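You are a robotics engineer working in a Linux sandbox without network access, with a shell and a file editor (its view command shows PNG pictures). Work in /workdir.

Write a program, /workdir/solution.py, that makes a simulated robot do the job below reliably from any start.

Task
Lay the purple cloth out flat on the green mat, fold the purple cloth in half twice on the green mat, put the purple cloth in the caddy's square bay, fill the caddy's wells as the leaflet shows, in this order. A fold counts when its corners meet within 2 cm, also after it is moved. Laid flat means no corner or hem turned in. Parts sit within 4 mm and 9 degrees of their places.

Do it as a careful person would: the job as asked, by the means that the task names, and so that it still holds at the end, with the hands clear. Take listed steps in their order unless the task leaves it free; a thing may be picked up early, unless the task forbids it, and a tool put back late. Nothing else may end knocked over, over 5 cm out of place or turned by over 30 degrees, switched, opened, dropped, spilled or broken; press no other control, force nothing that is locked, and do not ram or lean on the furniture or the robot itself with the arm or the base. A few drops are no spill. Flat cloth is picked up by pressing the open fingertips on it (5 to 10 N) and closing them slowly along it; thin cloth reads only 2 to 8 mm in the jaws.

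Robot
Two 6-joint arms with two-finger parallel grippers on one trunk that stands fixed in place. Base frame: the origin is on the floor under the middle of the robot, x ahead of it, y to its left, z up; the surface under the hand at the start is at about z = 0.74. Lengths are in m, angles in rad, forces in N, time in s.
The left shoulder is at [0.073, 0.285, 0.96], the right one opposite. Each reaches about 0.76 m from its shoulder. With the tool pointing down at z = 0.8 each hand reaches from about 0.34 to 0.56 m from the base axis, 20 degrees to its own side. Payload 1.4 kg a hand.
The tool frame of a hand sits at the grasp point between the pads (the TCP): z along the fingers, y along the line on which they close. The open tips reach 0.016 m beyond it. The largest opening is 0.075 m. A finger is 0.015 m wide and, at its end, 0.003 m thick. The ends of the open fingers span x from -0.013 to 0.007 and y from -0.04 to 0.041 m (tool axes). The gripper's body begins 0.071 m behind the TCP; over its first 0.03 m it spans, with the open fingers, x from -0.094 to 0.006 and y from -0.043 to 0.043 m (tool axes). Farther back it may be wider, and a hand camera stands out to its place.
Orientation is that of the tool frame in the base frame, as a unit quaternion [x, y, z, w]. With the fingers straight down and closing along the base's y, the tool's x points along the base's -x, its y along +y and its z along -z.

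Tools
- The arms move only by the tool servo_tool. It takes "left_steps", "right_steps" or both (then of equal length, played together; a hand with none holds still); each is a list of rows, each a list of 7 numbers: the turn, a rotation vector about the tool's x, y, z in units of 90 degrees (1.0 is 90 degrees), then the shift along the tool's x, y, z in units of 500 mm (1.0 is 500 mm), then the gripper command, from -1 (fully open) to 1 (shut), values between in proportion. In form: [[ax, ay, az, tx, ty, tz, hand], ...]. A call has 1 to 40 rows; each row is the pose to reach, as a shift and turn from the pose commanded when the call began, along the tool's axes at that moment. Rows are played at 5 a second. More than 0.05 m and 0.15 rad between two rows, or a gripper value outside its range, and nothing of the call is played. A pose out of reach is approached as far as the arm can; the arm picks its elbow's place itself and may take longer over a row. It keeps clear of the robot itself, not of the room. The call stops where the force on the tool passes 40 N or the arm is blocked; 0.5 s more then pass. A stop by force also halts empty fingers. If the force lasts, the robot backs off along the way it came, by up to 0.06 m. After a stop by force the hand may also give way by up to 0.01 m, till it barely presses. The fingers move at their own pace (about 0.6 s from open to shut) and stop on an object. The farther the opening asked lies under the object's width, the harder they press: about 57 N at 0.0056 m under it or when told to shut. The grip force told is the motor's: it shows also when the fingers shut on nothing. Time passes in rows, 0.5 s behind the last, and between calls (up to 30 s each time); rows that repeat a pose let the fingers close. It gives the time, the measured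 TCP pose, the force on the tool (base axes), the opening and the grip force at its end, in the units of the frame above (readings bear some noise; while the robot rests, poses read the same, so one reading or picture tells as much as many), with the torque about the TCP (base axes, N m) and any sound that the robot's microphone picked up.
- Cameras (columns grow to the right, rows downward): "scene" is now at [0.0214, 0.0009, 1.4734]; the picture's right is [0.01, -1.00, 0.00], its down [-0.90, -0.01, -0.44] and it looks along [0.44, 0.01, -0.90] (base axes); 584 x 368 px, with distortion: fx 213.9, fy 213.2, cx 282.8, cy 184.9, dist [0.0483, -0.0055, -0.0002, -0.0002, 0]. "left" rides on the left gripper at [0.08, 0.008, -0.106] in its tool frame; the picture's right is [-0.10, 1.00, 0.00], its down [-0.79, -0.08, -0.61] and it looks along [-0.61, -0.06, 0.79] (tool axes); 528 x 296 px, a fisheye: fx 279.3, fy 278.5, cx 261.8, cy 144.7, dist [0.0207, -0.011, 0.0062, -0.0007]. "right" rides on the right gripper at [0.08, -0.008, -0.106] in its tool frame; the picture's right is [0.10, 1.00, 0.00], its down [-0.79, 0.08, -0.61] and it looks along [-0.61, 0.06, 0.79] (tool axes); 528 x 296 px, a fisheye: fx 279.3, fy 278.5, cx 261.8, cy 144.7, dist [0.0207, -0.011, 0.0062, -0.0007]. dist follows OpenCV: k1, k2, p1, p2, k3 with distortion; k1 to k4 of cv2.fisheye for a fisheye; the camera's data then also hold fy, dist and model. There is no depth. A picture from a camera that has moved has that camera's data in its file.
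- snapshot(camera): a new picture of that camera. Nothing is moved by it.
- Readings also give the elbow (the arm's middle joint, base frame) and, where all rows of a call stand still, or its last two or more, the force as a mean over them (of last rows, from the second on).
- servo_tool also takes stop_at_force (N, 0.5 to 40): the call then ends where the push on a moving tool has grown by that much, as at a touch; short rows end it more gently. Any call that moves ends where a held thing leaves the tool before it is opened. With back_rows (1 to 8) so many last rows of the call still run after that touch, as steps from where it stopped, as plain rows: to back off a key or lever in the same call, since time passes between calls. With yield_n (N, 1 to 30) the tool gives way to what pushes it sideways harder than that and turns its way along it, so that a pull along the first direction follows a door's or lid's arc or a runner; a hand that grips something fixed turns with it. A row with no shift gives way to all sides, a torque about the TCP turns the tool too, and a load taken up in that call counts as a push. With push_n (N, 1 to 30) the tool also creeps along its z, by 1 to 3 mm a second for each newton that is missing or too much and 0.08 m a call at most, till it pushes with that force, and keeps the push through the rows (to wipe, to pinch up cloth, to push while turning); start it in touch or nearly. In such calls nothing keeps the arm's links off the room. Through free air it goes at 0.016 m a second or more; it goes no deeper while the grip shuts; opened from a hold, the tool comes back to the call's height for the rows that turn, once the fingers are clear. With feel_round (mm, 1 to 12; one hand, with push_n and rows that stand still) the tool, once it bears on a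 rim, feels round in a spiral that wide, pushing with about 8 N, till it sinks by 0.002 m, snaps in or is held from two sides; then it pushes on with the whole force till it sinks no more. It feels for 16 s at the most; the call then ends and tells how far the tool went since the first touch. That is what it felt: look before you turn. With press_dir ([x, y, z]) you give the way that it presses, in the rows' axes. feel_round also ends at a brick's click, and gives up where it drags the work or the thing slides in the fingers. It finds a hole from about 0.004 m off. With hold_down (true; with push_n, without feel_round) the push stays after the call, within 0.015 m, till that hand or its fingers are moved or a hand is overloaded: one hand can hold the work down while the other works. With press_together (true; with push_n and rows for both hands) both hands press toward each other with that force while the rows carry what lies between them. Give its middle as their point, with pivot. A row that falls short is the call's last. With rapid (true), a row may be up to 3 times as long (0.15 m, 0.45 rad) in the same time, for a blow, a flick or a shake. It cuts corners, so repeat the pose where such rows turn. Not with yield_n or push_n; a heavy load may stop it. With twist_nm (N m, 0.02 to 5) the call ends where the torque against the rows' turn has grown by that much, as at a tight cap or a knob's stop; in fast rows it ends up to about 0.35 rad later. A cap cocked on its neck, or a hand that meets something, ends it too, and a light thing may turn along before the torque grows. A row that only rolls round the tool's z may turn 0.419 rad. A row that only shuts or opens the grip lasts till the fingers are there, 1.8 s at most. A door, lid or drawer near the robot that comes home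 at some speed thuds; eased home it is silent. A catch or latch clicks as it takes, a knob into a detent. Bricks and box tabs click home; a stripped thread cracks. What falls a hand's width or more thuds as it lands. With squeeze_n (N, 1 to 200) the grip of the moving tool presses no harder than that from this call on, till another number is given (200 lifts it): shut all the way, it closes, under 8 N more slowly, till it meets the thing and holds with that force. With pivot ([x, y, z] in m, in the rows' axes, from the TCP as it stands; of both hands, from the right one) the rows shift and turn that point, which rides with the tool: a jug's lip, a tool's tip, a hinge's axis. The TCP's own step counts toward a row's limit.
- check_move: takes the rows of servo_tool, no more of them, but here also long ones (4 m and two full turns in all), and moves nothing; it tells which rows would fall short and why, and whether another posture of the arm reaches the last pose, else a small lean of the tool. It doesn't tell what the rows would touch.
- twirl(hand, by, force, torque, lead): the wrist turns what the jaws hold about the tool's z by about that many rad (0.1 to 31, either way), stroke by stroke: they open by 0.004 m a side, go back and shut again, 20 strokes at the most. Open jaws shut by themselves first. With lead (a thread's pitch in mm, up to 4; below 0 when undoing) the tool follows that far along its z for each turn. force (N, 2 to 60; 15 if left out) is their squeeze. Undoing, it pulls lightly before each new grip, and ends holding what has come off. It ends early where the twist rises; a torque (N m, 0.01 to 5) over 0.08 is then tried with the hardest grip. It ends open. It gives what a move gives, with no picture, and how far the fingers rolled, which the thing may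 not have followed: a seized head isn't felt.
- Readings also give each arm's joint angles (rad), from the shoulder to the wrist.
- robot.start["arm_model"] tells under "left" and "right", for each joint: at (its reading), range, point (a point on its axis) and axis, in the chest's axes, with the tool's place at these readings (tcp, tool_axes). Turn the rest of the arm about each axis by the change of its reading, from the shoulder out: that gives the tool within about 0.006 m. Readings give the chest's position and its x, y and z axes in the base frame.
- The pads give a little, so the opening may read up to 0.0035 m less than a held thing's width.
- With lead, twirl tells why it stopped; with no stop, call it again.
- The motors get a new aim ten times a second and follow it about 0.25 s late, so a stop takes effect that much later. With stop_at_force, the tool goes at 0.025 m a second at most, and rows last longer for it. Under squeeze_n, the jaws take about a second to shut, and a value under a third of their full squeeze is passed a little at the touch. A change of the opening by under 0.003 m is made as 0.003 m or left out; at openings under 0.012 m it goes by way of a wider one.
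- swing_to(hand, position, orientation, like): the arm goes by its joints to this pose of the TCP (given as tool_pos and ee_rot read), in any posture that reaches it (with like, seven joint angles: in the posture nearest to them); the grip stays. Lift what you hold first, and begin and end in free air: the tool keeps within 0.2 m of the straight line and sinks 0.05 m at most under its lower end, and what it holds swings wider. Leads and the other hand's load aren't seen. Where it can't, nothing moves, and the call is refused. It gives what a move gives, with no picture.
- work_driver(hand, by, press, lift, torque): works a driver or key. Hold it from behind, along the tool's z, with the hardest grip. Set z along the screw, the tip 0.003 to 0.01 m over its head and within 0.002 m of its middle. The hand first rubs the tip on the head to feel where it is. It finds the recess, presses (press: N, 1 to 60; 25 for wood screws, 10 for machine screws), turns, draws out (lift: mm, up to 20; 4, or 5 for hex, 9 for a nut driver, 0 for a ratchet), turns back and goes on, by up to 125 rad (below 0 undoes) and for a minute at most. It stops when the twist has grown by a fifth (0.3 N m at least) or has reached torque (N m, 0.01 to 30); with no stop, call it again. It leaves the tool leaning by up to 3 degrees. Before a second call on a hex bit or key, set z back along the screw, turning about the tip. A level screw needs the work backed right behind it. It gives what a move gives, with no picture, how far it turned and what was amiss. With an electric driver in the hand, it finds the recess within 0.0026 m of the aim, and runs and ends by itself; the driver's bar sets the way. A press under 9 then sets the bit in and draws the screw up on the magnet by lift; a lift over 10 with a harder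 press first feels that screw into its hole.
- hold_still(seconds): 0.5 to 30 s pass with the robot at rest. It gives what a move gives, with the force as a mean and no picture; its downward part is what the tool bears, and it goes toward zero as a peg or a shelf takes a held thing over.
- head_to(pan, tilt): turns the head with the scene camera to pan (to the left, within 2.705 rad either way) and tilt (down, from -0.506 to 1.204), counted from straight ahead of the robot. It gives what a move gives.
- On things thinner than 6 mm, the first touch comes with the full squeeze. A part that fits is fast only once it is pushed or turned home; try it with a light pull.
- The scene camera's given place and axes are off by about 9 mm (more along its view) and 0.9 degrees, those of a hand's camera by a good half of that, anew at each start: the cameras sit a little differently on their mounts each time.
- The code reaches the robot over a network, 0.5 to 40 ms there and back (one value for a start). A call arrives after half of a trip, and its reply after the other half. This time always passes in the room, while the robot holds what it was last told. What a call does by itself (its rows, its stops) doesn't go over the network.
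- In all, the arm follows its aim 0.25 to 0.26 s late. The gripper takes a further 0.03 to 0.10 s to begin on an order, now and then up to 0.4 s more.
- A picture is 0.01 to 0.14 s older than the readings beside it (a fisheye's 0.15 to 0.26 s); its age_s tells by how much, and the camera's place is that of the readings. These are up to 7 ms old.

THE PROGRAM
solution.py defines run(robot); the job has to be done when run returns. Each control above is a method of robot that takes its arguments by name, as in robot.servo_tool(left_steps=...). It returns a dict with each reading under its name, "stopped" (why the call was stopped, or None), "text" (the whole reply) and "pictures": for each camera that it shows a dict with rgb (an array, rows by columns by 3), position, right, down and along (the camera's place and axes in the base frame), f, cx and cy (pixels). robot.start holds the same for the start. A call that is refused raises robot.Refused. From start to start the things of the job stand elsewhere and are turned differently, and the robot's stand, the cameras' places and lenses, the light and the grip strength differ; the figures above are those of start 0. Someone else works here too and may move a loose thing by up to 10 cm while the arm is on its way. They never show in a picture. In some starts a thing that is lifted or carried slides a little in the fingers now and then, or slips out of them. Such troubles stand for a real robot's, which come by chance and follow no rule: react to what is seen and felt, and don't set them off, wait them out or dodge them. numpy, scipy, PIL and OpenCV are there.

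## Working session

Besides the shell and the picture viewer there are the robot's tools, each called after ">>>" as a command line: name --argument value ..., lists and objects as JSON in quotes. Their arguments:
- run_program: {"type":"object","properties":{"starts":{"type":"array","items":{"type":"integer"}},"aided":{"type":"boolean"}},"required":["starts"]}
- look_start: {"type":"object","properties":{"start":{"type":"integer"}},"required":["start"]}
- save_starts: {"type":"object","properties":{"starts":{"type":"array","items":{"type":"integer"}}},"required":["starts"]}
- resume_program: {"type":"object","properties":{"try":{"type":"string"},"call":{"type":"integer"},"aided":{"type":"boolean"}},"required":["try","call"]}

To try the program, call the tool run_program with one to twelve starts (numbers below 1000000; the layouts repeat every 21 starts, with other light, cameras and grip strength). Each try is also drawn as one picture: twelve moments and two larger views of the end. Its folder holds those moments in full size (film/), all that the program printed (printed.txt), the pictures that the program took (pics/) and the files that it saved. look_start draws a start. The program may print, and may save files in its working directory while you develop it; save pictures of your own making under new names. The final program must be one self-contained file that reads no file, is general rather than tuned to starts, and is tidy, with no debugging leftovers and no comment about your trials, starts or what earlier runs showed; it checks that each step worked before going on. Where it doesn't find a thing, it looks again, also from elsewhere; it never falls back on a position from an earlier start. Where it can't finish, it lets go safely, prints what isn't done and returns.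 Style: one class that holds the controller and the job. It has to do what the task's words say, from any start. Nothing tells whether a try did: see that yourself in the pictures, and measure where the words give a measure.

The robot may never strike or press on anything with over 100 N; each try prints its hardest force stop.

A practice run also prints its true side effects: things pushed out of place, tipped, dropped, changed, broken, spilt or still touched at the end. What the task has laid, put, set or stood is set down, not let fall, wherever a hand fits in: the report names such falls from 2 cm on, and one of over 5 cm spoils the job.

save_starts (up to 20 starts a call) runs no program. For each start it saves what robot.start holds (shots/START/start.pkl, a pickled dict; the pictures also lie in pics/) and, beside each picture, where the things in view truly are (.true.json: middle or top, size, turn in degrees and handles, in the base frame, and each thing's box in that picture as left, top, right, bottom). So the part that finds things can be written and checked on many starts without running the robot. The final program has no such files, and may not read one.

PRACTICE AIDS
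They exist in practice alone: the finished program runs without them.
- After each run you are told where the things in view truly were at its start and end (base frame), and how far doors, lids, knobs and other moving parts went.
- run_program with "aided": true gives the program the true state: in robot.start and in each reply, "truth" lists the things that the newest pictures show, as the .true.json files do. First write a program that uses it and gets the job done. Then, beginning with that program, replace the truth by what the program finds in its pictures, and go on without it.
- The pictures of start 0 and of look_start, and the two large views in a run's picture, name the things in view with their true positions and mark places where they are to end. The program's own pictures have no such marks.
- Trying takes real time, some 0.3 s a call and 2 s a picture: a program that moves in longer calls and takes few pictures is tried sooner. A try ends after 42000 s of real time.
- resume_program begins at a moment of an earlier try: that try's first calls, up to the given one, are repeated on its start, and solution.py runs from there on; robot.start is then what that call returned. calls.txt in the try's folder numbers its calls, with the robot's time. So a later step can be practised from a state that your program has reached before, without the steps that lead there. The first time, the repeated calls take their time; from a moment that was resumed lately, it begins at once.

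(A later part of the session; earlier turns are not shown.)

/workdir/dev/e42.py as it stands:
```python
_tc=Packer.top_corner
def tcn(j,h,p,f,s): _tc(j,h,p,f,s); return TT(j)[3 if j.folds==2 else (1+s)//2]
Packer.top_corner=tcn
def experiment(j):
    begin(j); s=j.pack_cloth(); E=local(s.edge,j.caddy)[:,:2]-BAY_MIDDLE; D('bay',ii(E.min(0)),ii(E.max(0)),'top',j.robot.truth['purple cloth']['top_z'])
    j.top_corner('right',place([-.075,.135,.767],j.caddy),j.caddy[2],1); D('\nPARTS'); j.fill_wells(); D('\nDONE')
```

View /workdir/view/a.png

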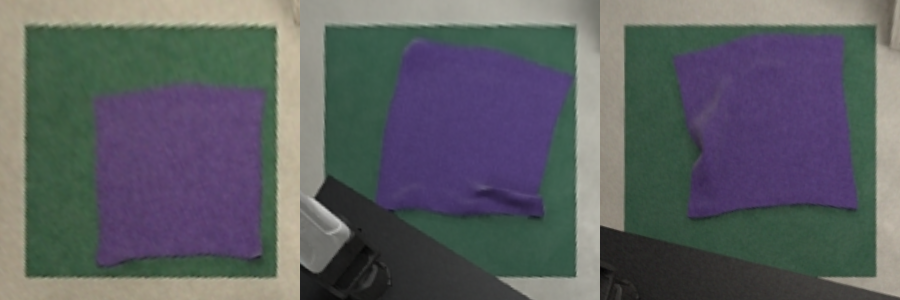

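```bash
cd /workdir && wc -l src/*.py dev/cl.py dev/pa.py dev/ca.py dev/e42.py && cat mk.sh && cat src/p0_head.py src/p4_cloth.py
```

```text
    92 src/p0_head.py
   245 src/p1_geo.py
   399 src/p2_vis.py
   347 src/p3_ctl.py
    98 src/p3z_world.py
   412 src/p4_cloth.py
   307 src/p5_parts.py
    30 dev/cl.py
    37 dev/pa.py
    18 dev/ca.py
     6 dev/e42.py
  1991 total
#!/bin/bash
# usage: mk.sh [experiment file]
cd /workdir
if [ -n "$1" ]; then cat src/p*.py dev/devtools.py "$@" > solution.py; else cat src/p*.py src/tail.py > solution.py; fi
python3 -m py_compile solution.py
python3 dev/lint.py
"""Lay the purple cloth flat, fold it twice, stow it in the caddy and fill the caddy's wells.

The green mat anchors the frame in which everything is measured. Each hand picture is
registered on the edges of the mat and the caddy, and these registrations keep a model of
each arm's errors up to date, so that all goals can be given as true poses.
"""
from collections import namedtuple
from contextlib import suppress
from functools import lru_cache
from itertools import combinations, product
from types import SimpleNamespace

import cv2
import numpy as np
from scipy.optimize import least_squares
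from scipy.spatial.distance import cdist
from scipy.spatial.transform import Rotation

# ---- The robot -------------------------------------------------------------------------
SIDE = {"left": 1, "right": -1}
JOINT_RANGE = np.array([[-2.583, 3.019], [-1.536, 2.059], [0.035, 3.054],
                        [-1.536, 1.536], [0.035, 3.107], [-2.059, 2.059]])
JOINT_LAG = np.array([0.005, 0.016, 0.012, 0.007, 0.007, 0.006])
MOST_ROLL = 1.92
UPPER_ARM, FOREARM, WRIST_DROP = 0.264, np.array([0.245, 0.0, 0.06]), 0.074
WRIST_TO_TCP = np.array([0.0439, 0.0, 0.1663])
DOWN = np.diag([-1.0, 1.0, -1.0])
UP = np.array([0.0, 0.0, 1.0])
FULL_OPENING = 0.075
TIP = np.array([0.0, 0.0, 0.016])
# Outline of the finger on the +y side as the hand camera sees it; y counts from its pad.
FINGER = np.array([[0.0082, 0.0221, -0.0532], [0.0072, 0.0071, -0.0141], [0.0054, 0.0033, 0.016],
                   [0.0046, 0.0007, 0.016], [-0.0052, 0.0006, 0.016], [-0.0166, 0.0003, 0.0004],
                   [-0.0393, 0.0008, -0.0276]])
# Balls round the wrist, the gripper, its camera and its fingers: place in the tool frame and radius.
HAND_BALLS = np.array([[-0.045, 0, -0.167, 0.055], [-0.042, 0, -0.068, 0.08], [0.082, 0, -0.118, 0.04], [-0.017, 0, -0.003, 0.052]])
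SHOULDER_PLATE = ([-1, -0.42, 0.8], [0.146, 0.42, 0.845])
# Spread of an arm's errors: joint zeros, sag of joints 2 to 5, base place and tilt, tool place and tilt.
ARM_SPREAD = np.array([0.02, 0.03, 0.03, 0.04, 0.04, 0.04, 0.003, 0.003, 0.015, 0.015,
                       0.02, 0.02, 0.01, 0.012, 0.015, 0.02, 0.002, 0.002, 0.003, 0.007, 0.007, 0.007])

# ---- The things of the job -------------------------------------------------------------
TABLE_Z, MAT_Z, MAT_HALF = 0.74, 0.741, 0.22
# The caddy's own frame: x away from the robot, y from the wells towards the square bay.
CADDY_HALF = np.array([0.0965, 0.1575])
BAY_MIDDLE, BAY_HALF, BAY_Z, WALL_Z = np.array([0.0, 0.061]), 0.0925, 0.745, 0.77
BLOCK_Z, WELL_Z = 0.766, 0.746
WELLS = np.array([[-0.060, -0.0665, 0.026], [0.002, -0.0665, 0.023], [0.060, -0.0665, 0.020],
                  [-0.068, -0.1265, 0.012], [-0.027, -0.1265, 0.014], [0.018, -0.1265, 0.016],
                  [0.066, -0.1265, 0.018]])
# The hands keep out of the room behind the caddy, where the leaflet leans.
LEAFLET_ROOM = ([0.135, -0.3, 0], [1, 0.3, 1.02])
# The parts in the leaflet's order. For shares of the height, `profile` gives the share of the radius, `band` the
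# edges of a label, and `looks` the logarithms of red and blue over green and the brightness beside the table's.
Part = namedtuple("Part", "name step well radius height profile band looks")
TIN = (0, 0.91), (0.04, 0.97), (0.72, 0.97), (0.74, 1), (0.96, 1), (1, 0.94)
BOTTLE = (0, 0.9), (0.02, 1), (0.72, 1), (0.82, 0.58), (0.98, 0.58), (1, 0.52)
BRUSH = (0, 0.88), (0.02, 1), (0.6, 1), (0.62, 0.93), (0.74, 0.86), (0.98, 0.98), (1, 0.9)
PARTS = (
    Part("chrome paste tin", 1, 1, 0.022, 0.040, TIN, (), ((0.4, 0.7, 0, 0.22), (0.7, 0.8, 0, 0.22), (1, 0.75, 0.03, 0.5))),
    Part("wax tin", 1, 0, 0.025, 0.040, TIN, (), ((0.4, 0.17, -0.4, 0.28), (0.7, 0.17, -0.45, 0.28), (1, 0.17, -0.35, 0.62))),
    Part("alloy polish bottle", 2, 2, 0.019, 0.085, BOTTLE, (0.46, 0.6),
         ((0.12, 0, -0.02, 0.55), (0.36, 0, -0.02, 0.67), (0.53, 0, -0.02, 0.34), (0.68, 0, 0, 0.75), (0.9, 0, 0, 0.85), (1, 0, 0, 1.3))),
    Part("spoke brush", 3, 4, 0.013, 0.075, BRUSH, (0.61, 0.74),
         ((0.15, 0.22, -0.36, 0.33), (0.48, 0.22, -0.36, 0.36), (0.88, 0.04, -0.03, 0.2), (1, 0.06, -0.04, 0.34))),
    Part("touch-up paint bottle", 3, 3, 0.011, 0.060, BOTTLE, (0.44, 0.7),
         ((0.15, 0, -0.03, 0.22), (0.56, 0, 0, 0.55), (0.85, 0, 0, 0.2), (1, 0, 0, 0.33))),
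    Part("saddle soap bottle", 4, 6, 0.017, 0.080, BOTTLE, (0.24, 0.41),
         ((0.12, -0.3, -0.22, 0.27), (0.32, -0.05, -0.05, 0.5), (0.52, -0.4, -0.28, 0.3), (0.68, -0.4, -0.28, 0.32),
          (0.9, -0.48, -0.32, 0.3), (1, -0.4, -0.26, 0.52))),
    Part("visor spray bottle", 4, 5, 0.015, 0.090, BOTTLE, (0.24, 0.4),
         ((0.12, -0.22, 0.33, 0.3), (0.32, -0.03, 0.05, 0.55), (0.52, -0.28, 0.42, 0.36), (0.68, -0.3, 0.44, 0.37),
          (0.9, -0.4, 0.52, 0.33), (1, -0.3, 0.46, 0.54))))
CLOTH_SIDE, CLOTH_Z, STACK_Z, RAISED_Z = 0.30, 0.745, 0.755, 0.763
# A part is tilted by this angle as it enters its well.
DIP = 0.13
# The least x at which an upright hand can pinch a hem beside the robot's shoulder plate.
NEAREST_CORNER = 0.228
# In a bite at the cloth's edge, the outer fingertip comes down this far beside it.
OUTSIDE = 0.011
# The soft arm is led this far into the cloth, so that the outer fingertip slides and the inner one stays.
LEAD = 0.012
CORNER_BITE = 0.023
# In the first fold, the hands start to lay the hanging cloth down this far before the middle of its place.
STRIP_START = 0.155
# A corner of the cloth's outline as seen from `eye`; `share` tells how much of a disc round it is cloth.
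Corner = namedtuple("Corner", "point outward share eye")


class Trouble(Exception):
    """A step did not work out."""


    # ---- Handling the cloth ------------------------------------------------------------
    def survey_cloth(self):
        """The cloth's outline as the head sees it with the hands out of the way."""
        self.park()
        for pan in (0.0, 0.5, -0.5):
            shape = cloth_shape(self.scene(pan), self.mat, np.arange(-0.36, 0.36, 0.002),
                                np.arange(-0.72, 0.4, 0.002), CLOTH_Z)
            if shape is not None and shape.area > 0.005:
                return shape
        raise Trouble("the purple cloth is not to be seen")

    def hover(self, goals, opening, rise=0.06):
        """Brings the hands over their poses from above."""
        self.rise(*goals, z=0.86)
        self.swing({hand: self.reach(hand, at_height(tip, 0.9), axes) for hand, (tip, axes) in goals.items()},
                   dict.fromkeys(goals, opening))
        self.follow({hand: [(tip + rise * UP, axes)] for hand, (tip, axes) in goals.items()}, adapt=True)

    def touch_down(self, goals, force, clear):
        """Lines the fingertips up `clear` over their poses, and sets them down with this force."""
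        above = {hand: (tip + clear * UP, axes) for hand, (tip, axes) in goals.items()}
        self.follow({hand: [pose] for hand, pose in above.items()}, 0.012)
        self.settle({hand: pose[0] for hand, pose in above.items()}, 0.002)
        self.follow({hand: [pose] for hand, pose in goals.items()}, 0.01)
        if force:
            self.press(goals, force)

    def plan_bite(self, hand, edge, closing, depth, tilt, flipped, z=MAT_Z):
        """The pose with one fingertip beside the cloth's edge and the other this deep on it, leaning only sideways."""
        options = []
        for lean, swivel in product(np.arange(-0.8, 0.81, 0.05), (0, 0.15, -0.15, 0.3, -0.3)):
            axes = jaw_axes(closing + swivel, tilt, lean, flipped)
            inner = at_height(edge + depth * towards(closing), z + 0.005 * abs(axes[2, 0]) + tilt * (depth + OUTSIDE) / 2)
            options.append((abs(lean) + 1.5 * abs(swivel), [(inner - (depth + OUTSIDE) / 2 * towards(closing + swivel), axes)]))
        return self.choose(hand, options, depth + OUTSIDE)[0][0]

    def bite(self, goals, closing, follow=1.0):
        """Pins the cloth with the inner fingertips and slowly brings the outer ones up to them. Gives the pinned spots."""
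        self.touch_down(goals, 7.0, 0.018)
        shares, commands, pinned = np.r_[np.linspace(0, 1, 8), 1], {}, {}
        for hand in goals:
            tip, axes = self.pose(hand)
            slide = self.width(hand) / 2 * axes[:, 1] * np.sign(axes[:, 1] @ towards(closing))
            pinned[hand] = tip + slide
            point, axes, _ = forward(hand, self.command[hand])
            commands[hand] = [inverse(hand, (point + follow * (share * slide * [1, 1, 0] + LEAD * towards(closing)), axes))[0] for share in shares]
        if not self.play(commands, {hand: self.opening[hand] * (1 - shares) for hand in goals}, squeeze_n=200):
            self.grip({hand: 0.0 for hand in goals})
        return pinned

    def left_behind(self, hand, edge, closing, depth):
        """Whether a layer of the cloth still lies on the mat between `edge` and this depth."""
        view = self.look(hand)
        pixels = project(view, grid((*edge[:2], closing), np.linspace(depth / 2, depth, 8), np.linspace(-0.008, 0.008, 5), CLOTH_Z))
        return (sample(view.purple, pixels) * (1 - sample(view.hidden, pixels, 1))).mean() > 0.4

    def holds_cloth(self, hand):
        return self.opening[hand] == 0 and self.width(hand) > 0.0008

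    def carry(self, routes, step=0.02):
        done = self.follow(routes, step, adapt=True)
        if not all(self.holds_cloth(hand) for hand in routes):
            raise Trouble("the cloth slipped out of the fingers")
        if not done:
            raise Trouble("an arm was held up while it carried the cloth")

    def put_down_cloth(self):
        """Lays whatever the hands still hold of the cloth out on the mat and lets go."""
        holding = [hand for hand in SIDE if self.holds_cloth(hand)]
        empty = [hand for hand in SIDE if hand not in holding]
        if empty:
            self.grip({hand: max(0.03, self.opening[hand]) for hand in empty})
            self.park(*empty)
        if holding:
            routes = {}
            for hand in holding:
                tip, axes = self.pose(hand)
                y = 0.12 * SIDE[hand] * (len(holding) - 1)
                stops = [[0.1, y, tip[2]], [-0.12, y, 0.765]] if tip[2] > 0.82 else [local(at_height(tip, 0.76), self.sheet)]
                routes[hand] = [(place(stop, self.sheet), axes) for stop in stops]
            self.follow(routes, 0.02, adapt=True)
            self.grip({hand: 0.03 for hand in holding}, 3)
            self.park(*holding)

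    # ---- Laying the cloth flat ---------------------------------------------------------
    def touchdown(self, sheet):
        """The farthest place (x and y in `sheet`) from which the hands can start to draw the hanging cloth down."""
        spots = np.array(list(product(np.arange(0, 0.221, 0.005), (0, -0.03, -0.06, -0.09, 0.03, 0.06), [0])))
        fine = local(place(spots, sheet), self.mat)[:, 0] < np.where(spots[:, 1] < 0, 0.19, 0.235)
        for hand, side in SIDE.items():
            fine &= np.linalg.norm((place(spots + [0.018, 0.138 * side, 0], sheet) - arm_base(hand))[:, :2], axis=1) < 0.775
        return spots[np.argmax(fine + spots[:, 0] - 0.3 * np.abs(spots[:, 1])), :2]

    def best_place(self, half, strains):
        """The frame on the mat, for a cloth of these half sides, at which the strains that it gives are least."""
        frames = [np.r_[place([x, y, 0], self.mat)[:2], self.mat[2] + yaw]
                  for x, y, yaw in product(np.linspace(-0.1, 0.1, 13), np.linspace(-0.05, 0.05, 7), np.linspace(-0.3, 0.3, 7))
                  if (np.abs(about_z(yaw)[:2, :2]) @ half + np.abs([x, y])).max() < MAT_HALF - 0.019]
        return min(frames, key=lambda frame: np.sum(np.maximum(strains(frame), 0) ** 2) + 0.05 * np.sum((frame - self.mat) ** 2))

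    def sheet_strains(self, frame):
        """What makes it hard for the arms to lay the open cloth here, and to take it up again."""
        near = {hand: place([-0.15, 0.15 * side, 0], frame) for hand, side in SIDE.items()}
        run_up, aside = self.touchdown(frame)
        return [0.21 - run_up, 3 * (0.17 - run_up), 0.2 * abs(aside), distance("right", near["right"]) - 0.48,
                *(weight * (least - point[0]) for point in near.values() for weight, least in ((0.4, 0.3), (4, 0.2)))]

    def strip_strains(self, frame):
        """What makes it hard for the arms to lay the cloth here in the first fold, and to fold it again."""
        start = place([[-STRIP_START, -0.15, 0], [-STRIP_START, 0.15, 0]], frame)
        return [10 * (0.195 - start[:, 0].min()), 5 * (-0.24 - local(start, self.mat)[:, 0].min()),
                2 * (distance("left", place([0, -0.14, 0], frame)) - 0.43), distance("right", place([0, -0.14, 0], frame)) - 0.55]

    def lies_flat(self, shape):
        corners = cloth_box(shape, self.mat[2])[2]
        sides = np.linalg.norm(corners - np.roll(corners, 1, 0), axis=1)
        diagonals = np.linalg.norm(corners[:2] - corners[2:], axis=1) / np.sqrt(2)
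        return (sides.min() > 0.92 * CLOTH_SIDE and diagonals.min() > 0.94 * CLOTH_SIDE
                and shape.area > 0.91 * CLOTH_SIDE ** 2 and np.abs(local(corners, self.mat)[:, :2]).max() < MAT_HALF)

    def choose_hem(self, shape):
        """The corners, for the right and the left hand, that most likely end one free hem."""
        options = []
        for pair in combinations(shape.corners, 2):
            right, left = sorted(pair, key=lambda corner: corner.point @ towards(self.mat[2] + 2.0))
            length = np.linalg.norm(right.point - left.point)
            if abs(length / CLOTH_SIDE - 0.96) < 0.1 and max(distance("right", right.point), distance("left", left.point)) < 0.72:
                shadow = hem_shadow(shape.view, right.point, left.point)
                height = RAISED_Z if shadow > 0.28 else CLOTH_Z
                options.append((shadow - 2 * (right.share + left.share),
                                {"right": corner_at(right, height), "left": corner_at(left, height)}))
        return max(options, key=lambda option: option[0])[1] if options else None

    def inspect_corner(self, hand, corner):
        """The corner as the hand sees it from over the cloth, where it stands out against the table."""
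        sight = towards(heading(corner.point - corner.eye)) + 0.7 * corner.outward
        roll = np.clip(wrap(heading(sight) - bearing(hand, corner.point)), -1.4, 1.4)
        self.rise(hand)
        self.swing({hand: self.viewpoint(hand, corner.point, 0.24, roll)}, {hand: FULL_OPENING})
< truncated lines 252-280 >
...  self.settle({hand: poses[0][0]}, 0.002)
        self.follow({hand: poses[1:]}, 0.006)
        self.grip({hand: 0.0}, 4, squeeze_n=200)

    def nip_corner(self, hand, pose, raised):
        """Takes a corner from above, with the fingers centred on the cloth's tip if that stands up."""
        tip, axes = pose
        self.hover({hand: pose}, 0.042)
        view, offsets = self.look(hand), np.outer(np.arange(-0.03, 0.031, 0.001), unit(axes[:, 1] * [1, 1, 0]))
        across = sample(view.purple, project(view, tip + 0.01 * UP + offsets))
        if across.sum() < 6:
            raise Trouble("a corner of the cloth is not where it was expected")
        tip = tip + raised * across @ offsets / across.sum()
        self.touch_down({hand: (tip, axes)}, 0 if raised else 7.0, 0.028)
        self.grip({hand: 0.0}, 4, squeeze_n=200)

    def take_corner(self, hand, corner, facing, gently):
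        """Takes hold of a hem's corner. Gives the fingertips' offset from it, their spot on the hem and the hand's flip."""
        inward, closing, drawn_in = {"left": (-1.2, 0.2, 0.024), "right": (0.7, 0.5, -0.01)}[hand]
        point = self.inspect_corner(hand, corner)
        raised, offset = point[2] > CLOTH_Z + 0.005, None
        flipped = better_flipped(hand, (point, facing + closing), (place([-0.13, 0.14 * SIDE[hand], 0], self.sheet), self.sheet[2]))
        if raised and hand == "right":
            with suppress(Trouble):
                poses, flipped = self.plan_scoop(hand, point, facing + closing, flipped)
                self.scoop_corner(hand, poses)
                offset = self.pose(hand)[0] - point
        if offset is None:
            raised = raised and (gently or hand == "right")
            offset = (0.012 if raised else 0.017) * towards(facing + inward)
            tip = at_height(point + offset, RAISED_Z - 0.016 if raised else MAT_Z)
            poses, flipped = self.plan_nip(hand, tip, facing + closing, flipped)
            self.nip_corner(hand, poses[0], raised)
        if not self.holds_cloth(hand):
            raise Trouble(f"the {hand} hand missed its corner of the cloth")
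        return offset, hem_spot(hand, offset + drawn_in * towards(facing), facing), flipped

    def carry_hem(self, hold, frame, stations, slack=-0.001):
        """Carries the hem's middle through stations: x and z in `frame`, the hands' tilt, and y if it is not 0."""
        routes = {hand: [(place([x, sum(y) - slack * SIDE[hand], z] + spot, frame), jaw_axes(frame[2], tilt, 0, flipped))
                         for x, z, tilt, *y in stations] for hand, (spot, flipped) in hold.items()}
        self.carry(routes)
        return {hand: route[-1][0] for hand, route in routes.items()}

    def make_room(self, pivot):
        """Leans the left hand, and swings its corner about the hem's other end, till the right arm can pass."""
        tip, axes = self.pose("left")
        line = towards(bearing("right", pivot))
        share = np.clip((0.21 - (tip - pivot) @ np.cross(UP, line)) / 0.08, 0, 1)
        if share > 0.2:
            goal = at_height(pivot + about_z(-0.16 * share) @ (tip - pivot) * 0.98, tip[2] + 0.03)
            self.carry({"left": [(tip + 0.025 * UP, axes), (goal, turn(-0.4 * share * line) @ axes)]})

    def spread(self, hem, gently=True):
        """Lifts the cloth by one hem till it hangs open, and draws it down onto the mat."""
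        sheet, hold, corners = self.sheet, {}, {}
        facing = heading(hem["left"].point - hem["right"].point) - np.pi / 2
        for hand in SIDE:
            offset, *hold[hand] = self.take_corner(hand, hem[hand], facing, gently)
            if hand == "left":
                self.make_room(hem["right"].point)
            corners[hand] = self.pose(hand)[0] - offset
        start = hem_frame(corners)
        start[2] = sheet[2] + wrap(start[2] - sheet[2])
        for gone, turned, z, tilt in ((0.15, 0.15, 0.86, 0.1), (0.5, 0.55, 0.97, 0.4), (1, 1, 1.07, 0.4)):
            self.carry_hem(hold, start + (sheet - start) * [gone, gone, turned], [(0, z, tilt)], 0.005)
        run_up, aside = self.touchdown(sheet)
        self.carry_hem(hold, sheet, [(run_up, 1.045, 0.8, aside)])
        self.reply = self.robot.hold_still(seconds=1.0)
        tips = self.carry_hem(hold, sheet, [(run_up - share * (run_up + 0.146), z, 0.8 - 0.4 * share, aside * max(1 - share / 0.8, 0))
                                            for share, z in ((0.3, 0.995), (0.57, 0.94), (0.79, 0.87), (0.92, 0.81), (1, 0.753))])
        self.settle({hand: tip + 0.008 * SIDE[hand] * towards(sheet[2] + np.pi / 2) for hand, tip in tips.items()}, 0.003, 1)
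        self.grip({hand: 0.03 for hand in SIDE}, 3)

    # ---- Folding and stowing -----------------------------------------------------------
    def draw_away(self, shape):
        """Draws the flat cloth by its far hem till the left hand has room at its near corner."""
        sheet, _, seen = cloth_box(shape, self.mat[2])
        edge, closing = seen[2] + 0.22 * (seen[3] - seen[2]), sheet[2] + np.pi
        goal = {"left": self.plan_bite("left", edge, closing, 0.023, 0.0, better_flipped("left", (edge, closing)))}
        self.hover(goal, 0.023 + OUTSIDE)
        self.bite(goal, closing, 0)
        tip, axes = self.pose("left")
        shift = (NEAREST_CORNER + 0.02 - seen[1][0]) * towards(sheet[2] / 2)
        self.carry({"left": [(tip + 0.015 * UP, axes), (tip + 0.012 * UP + shift, axes)]}, 0.012)
        self.grip({"left": 0.025}, 2)

    def fold_first(self, shape):
        """Lifts the near hem, lays the hanging cloth down from its other hem and brings the hems together."""
        sheet, _, seen = cloth_box(shape, self.mat[2])
        corners = {"right": seen[0], "left": seen[1]}
        outward = {hand: towards(sheet[2] + side * 0.75 * np.pi) for hand, side in SIDE.items()}
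        flips = {hand: better_flipped(hand, (corners[hand], sheet[2])) for hand in SIDE}

        def bites():
            return {hand: self.plan_bite(hand, place([0, -0.012 * side, 0], (*corners[hand][:2], sheet[2])),
                                         sheet[2], CORNER_BITE, 0.0, flips[hand]) for hand, side in SIDE.items()}

        self.hover(bites(), CORNER_BITE + OUTSIDE)
        corners = {hand: corner_near(self.look(hand), corners[hand], outward[hand]).point for hand in SIDE}
        pinned = self.bite(bites(), sheet[2], 0)
        hold = {hand: (hem_spot(hand, pinned[hand] - corners[hand], sheet[2]) - [0.004, 0, 0], flips[hand]) for hand in SIDE}
        strip = self.best_place([0.085, 0.15], self.strip_strains)
        frame = np.r_[place([-STRIP_START, 0, 0], strip)[:2], strip[2]]
        self.carry_hem(hold, hem_frame(corners), [(0, 0.8, 0.3)], 0.003)
        self.carry_hem(hold, frame, [(0.11, 1.055, 0.3), (0, 1.05, 0.3)])
        self.reply = self.robot.hold_still(seconds=1.0)
        self.carry_hem(hold, frame, [(0.115, 0.995, 0.2), (0.225, 0.94, 0.2), (0.235, 0.895, 0.2), (0.17, 0.86, 0.3)])
        under = {hand: corner_near(self.look(hand), place([0.08, 0.15 * side, CLOTH_Z], frame), outward[hand], 0.07).point
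                 for hand, side in SIDE.items()}
        hem = hem_frame(under)
        # The second fold will push the inner layer out at the right, so it is laid a little to the left.
        hem[:2] = place([-0.002, 0.006, 0], hem)[:2]
        self.settle(self.carry_hem(hold, hem, [(0.068, 0.818, 0.4), (0.025, 0.778, 0.4), (0, 0.758, 0.4)]), 0.002, 2)
        self.grip({hand: 0.025 for hand in SIDE}, 2)
        self.park("right")
        self.folds, self.corners = 1, {}
        for hand, side in SIDE.items():
            goal = at_height(under[hand], 0.752) + (0.007 - 0.004 * side) * towards(hem[2] + np.pi / 2)
            self.corners[hand] = (under[hand] + self.match_corner("left", goal, hem[2], side)) / 2

    def fold_second(self, shape):
        """Takes both layers at the strip's right end and lays them over onto its left end."""
        hand, (strip, _, seen) = "left", cloth_box(shape, self.mat[2])
        closing = strip[2] + np.pi / 2
        flipped = better_flipped(hand, ((seen[0] + seen[3]) / 2, closing), ((seen[1] + seen[2]) / 2, closing))
        ends = []
        for corner, side in ((seen[1], 1), (seen[0], -1)):
            self.hover({hand: (corner - 0.005 * towards(strip[2]), jaw_axes(closing, 0, 0, flipped))}, 0.034 + OUTSIDE, rise=0.08)
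            ends.append(corner_near(self.look(hand), at_height(corner, 0.747), towards(strip[2] + side * 0.75 * np.pi)).point)
        way = unit(ends[0] - ends[1])
        closing, edge = heading(way), ends[1] + 0.07 * np.cross(way, UP)
        start = self.bite({hand: self.plan_bite(hand, edge, closing, 0.034, 0.1, flipped)}, closing)[hand]
        span = (ends[0] - ends[1] - 2 * ((start - edge) @ way) * way) - 0.005 * way
        route = [(start + share * span + height * UP, jaw_axes(closing, tilt, 0, flipped)) for share, height, tilt in
                 ((0, 0.008, 0.1), (0.08, 0.065, 0), (0.31, 0.118, 0), (0.53, 0.134, 0),
                  (0.77, 0.103, -0.2), (0.94, 0.057, -0.2), (1, 0.022, -0.2))]
        self.lift_layers(hand, route[:3], edge, closing, 0.024)
        self.carry({hand: route[3:]})
        self.settle({hand: route[-1][0]}, 0.002, 2)
        self.grip({hand: 0.03}, 3)
        self.folds = 2
        self.match_corner(hand, at_height(self.corners["left"], RAISED_Z) + 0.004 * way, closing - np.pi / 2, 1)

    def view_corner(self, hand, point, outward):
        """Two pictures of a corner from outside, where the hems of its layers show."""
        self.rise(hand, z=0.855)
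        roll, views = np.clip(wrap(heading(-outward) - bearing(hand, point)), -1.2, 1.2), []
        for aside in (-0.55, 0.55):
            self.swing({hand: self.viewpoint(hand, point - 0.015 * outward, 0.21, roll + aside, 0.845, 0.55)}, {hand: FULL_OPENING})
            views.append(self.look(hand))
        return views

    def tug(self, hand, edge, closing, shift):
        """Pinches up the layer on top just inside its edge, and shifts it."""
        goal = {hand: self.plan_bite(hand, edge + (0.007 + OUTSIDE) * towards(closing), closing, 0.017, 0.0,
                                     better_flipped(hand, (edge, closing)), edge[2] - 0.006)}
        self.hover(goal, 0.017 + OUTSIDE)
        self.bite(goal, closing, 0)
        tip, axes = self.pose(hand)
        beyond, lift = tip + shift + 0.004 * unit(shift), (0.024 + 2 * max(shift @ towards(closing), 0)) * UP
        self.follow({hand: [(tip + lift, axes), (beyond + lift, axes), (tip + shift + 0.01 * UP, axes)]}, 0.012, adapt=True)
        self.settle({hand: tip + shift + 0.01 * UP}, 0.002, 2)
        self.grip({hand: 0.028}, 3)

    def match_corner(self, hand, goal, facing, side):
        """Tugs the top layer's near corner on this side till it lies over `goal`. Gives its place."""
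        ahead, inward = towards(facing), towards(facing - side * np.pi / 2)
        for tolerance in (0.008, 0.009, 0.01, 0.012, np.inf):
            corner = self.top_corner(hand, goal, facing, side)
            shift = at_height(goal - corner, 0)
            if np.linalg.norm(shift) < tolerance:
                return corner
            along, closing = (0.016 * inward, ahead) if self.folds == 1 else (0.018 * ahead, inward)
            self.tug(hand, at_height(corner + along, goal[2]), heading(closing), shift)

    def top_corner(self, hand, point, facing, side):
        views = self.view_corner(hand, point, towards(facing + side * 0.75 * np.pi))
        return point

    def lift_layers(self, hand, route, edge, closing, depth):
        """Lifts the pinched layers along `route`, and lays them back if one of them stays on the mat."""
        self.carry({hand: route[1:]})
        if self.left_behind(hand, edge, closing, depth):
            self.carry({hand: route[-2::-1]})
            self.grip({hand: 0.03}, 3)
            raise Trouble("the fingers missed a layer of the cloth")

    def stow(self, shape):
        """Draws the folded cloth by its closed edge into the bay, or first to where the right hand reaches it."""
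        stack, size, _ = cloth_box(shape, self.mat[2])
        edge, closing = place([-0.005, -size[1] / 2, STACK_Z], stack), stack[2] + np.pi / 2
        hand = "right" if distance("right", edge) < 0.63 else "left"
        bay = np.r_[place(at_height(BAY_MIDDLE, 0), self.caddy)[:2], self.caddy[2]]
        stations = ([(-0.06, 0.27, 0.775, 0), (-0.07, 0.215, 0.762, 0)] if hand == "left" else
                    [(0.005, 0.25, 0.775, 0.5), (0, 0.16, 0.805, 0.5), (0, 0.04, 0.805, 0.6), (0, -0.025, 0.786, 0.6), (0, -0.05, 0.77, 0.5)])
        flipped = better_flipped(hand, (edge, closing), (place(stations[-1][:3], bay), bay[2] + np.pi / 2))
        self.rise(hand)
        self.swing({hand: self.viewpoint(hand, edge, 0.28)}, {hand: FULL_OPENING})
        stack, size, seen = cloth_box(cloth_near(self.look(hand), at_height(stack, STACK_Z), 0.15), stack[2])
        edge, closing = (seen[0] + seen[3]) / 2, heading(seen[3] - seen[0]) + np.pi / 2
        goal = {hand: self.plan_bite(hand, edge, closing, 0.034, 0.2, flipped)}
        self.hover(goal, 0.034 + OUTSIDE)
        self.bite(goal, closing)
        tip, axes = self.pose(hand)
        route = [(tip + 0.025 * UP, axes)]
        route += [(place([x, min(y, local(tip, bay)[1]), z], bay), jaw_axes(bay[2] + np.pi / 2, tilt, 0, flipped))
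                  for x, y, z, tilt in stations]
        self.carry({hand: route}, 0.015)
        self.settle({hand: route[-1][0]}, 0.003, 1)
        self.grip({hand: 0.028}, 3)

    def looks_folded(self, shape):
        """Whether the outline is that of the cloth after the folds that were made."""
        size = cloth_box(shape, self.mat[2])[1]
        return (self.folds > 0 and np.abs(size - [0.165, 0.3 if self.folds == 1 else 0.165]).max() < 0.035
                and shape.area > 0.8 * size.prod())

    def pack_cloth(self):
        """Lays, folds and stows the cloth, each time going on from the state in which it is seen."""
        for _ in range(8):
            shape = self.survey_cloth()
            try:
                if self.lies_flat(shape):
                    if cloth_box(shape, self.mat[2])[2][1][0] < NEAREST_CORNER:
                        self.draw_away(shape)
                    else:
                        self.fold_first(shape)
                elif not self.looks_folded(shape):
                    self.folds = 0
                    hem = self.choose_hem(shape)
                    if hem is None:
                        break
                    self.spread(hem)
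                elif self.folds == 1:
                    self.fold_second(shape)
                elif local(shape.middle, self.caddy)[1] > CADDY_HALF[1]:
                    self.stow(shape)
                else:
                    return shape
            except Trouble as trouble:
                D(trouble)
                self.put_down_cloth()
        raise Trouble("the cloth could not be folded and stowed")
```

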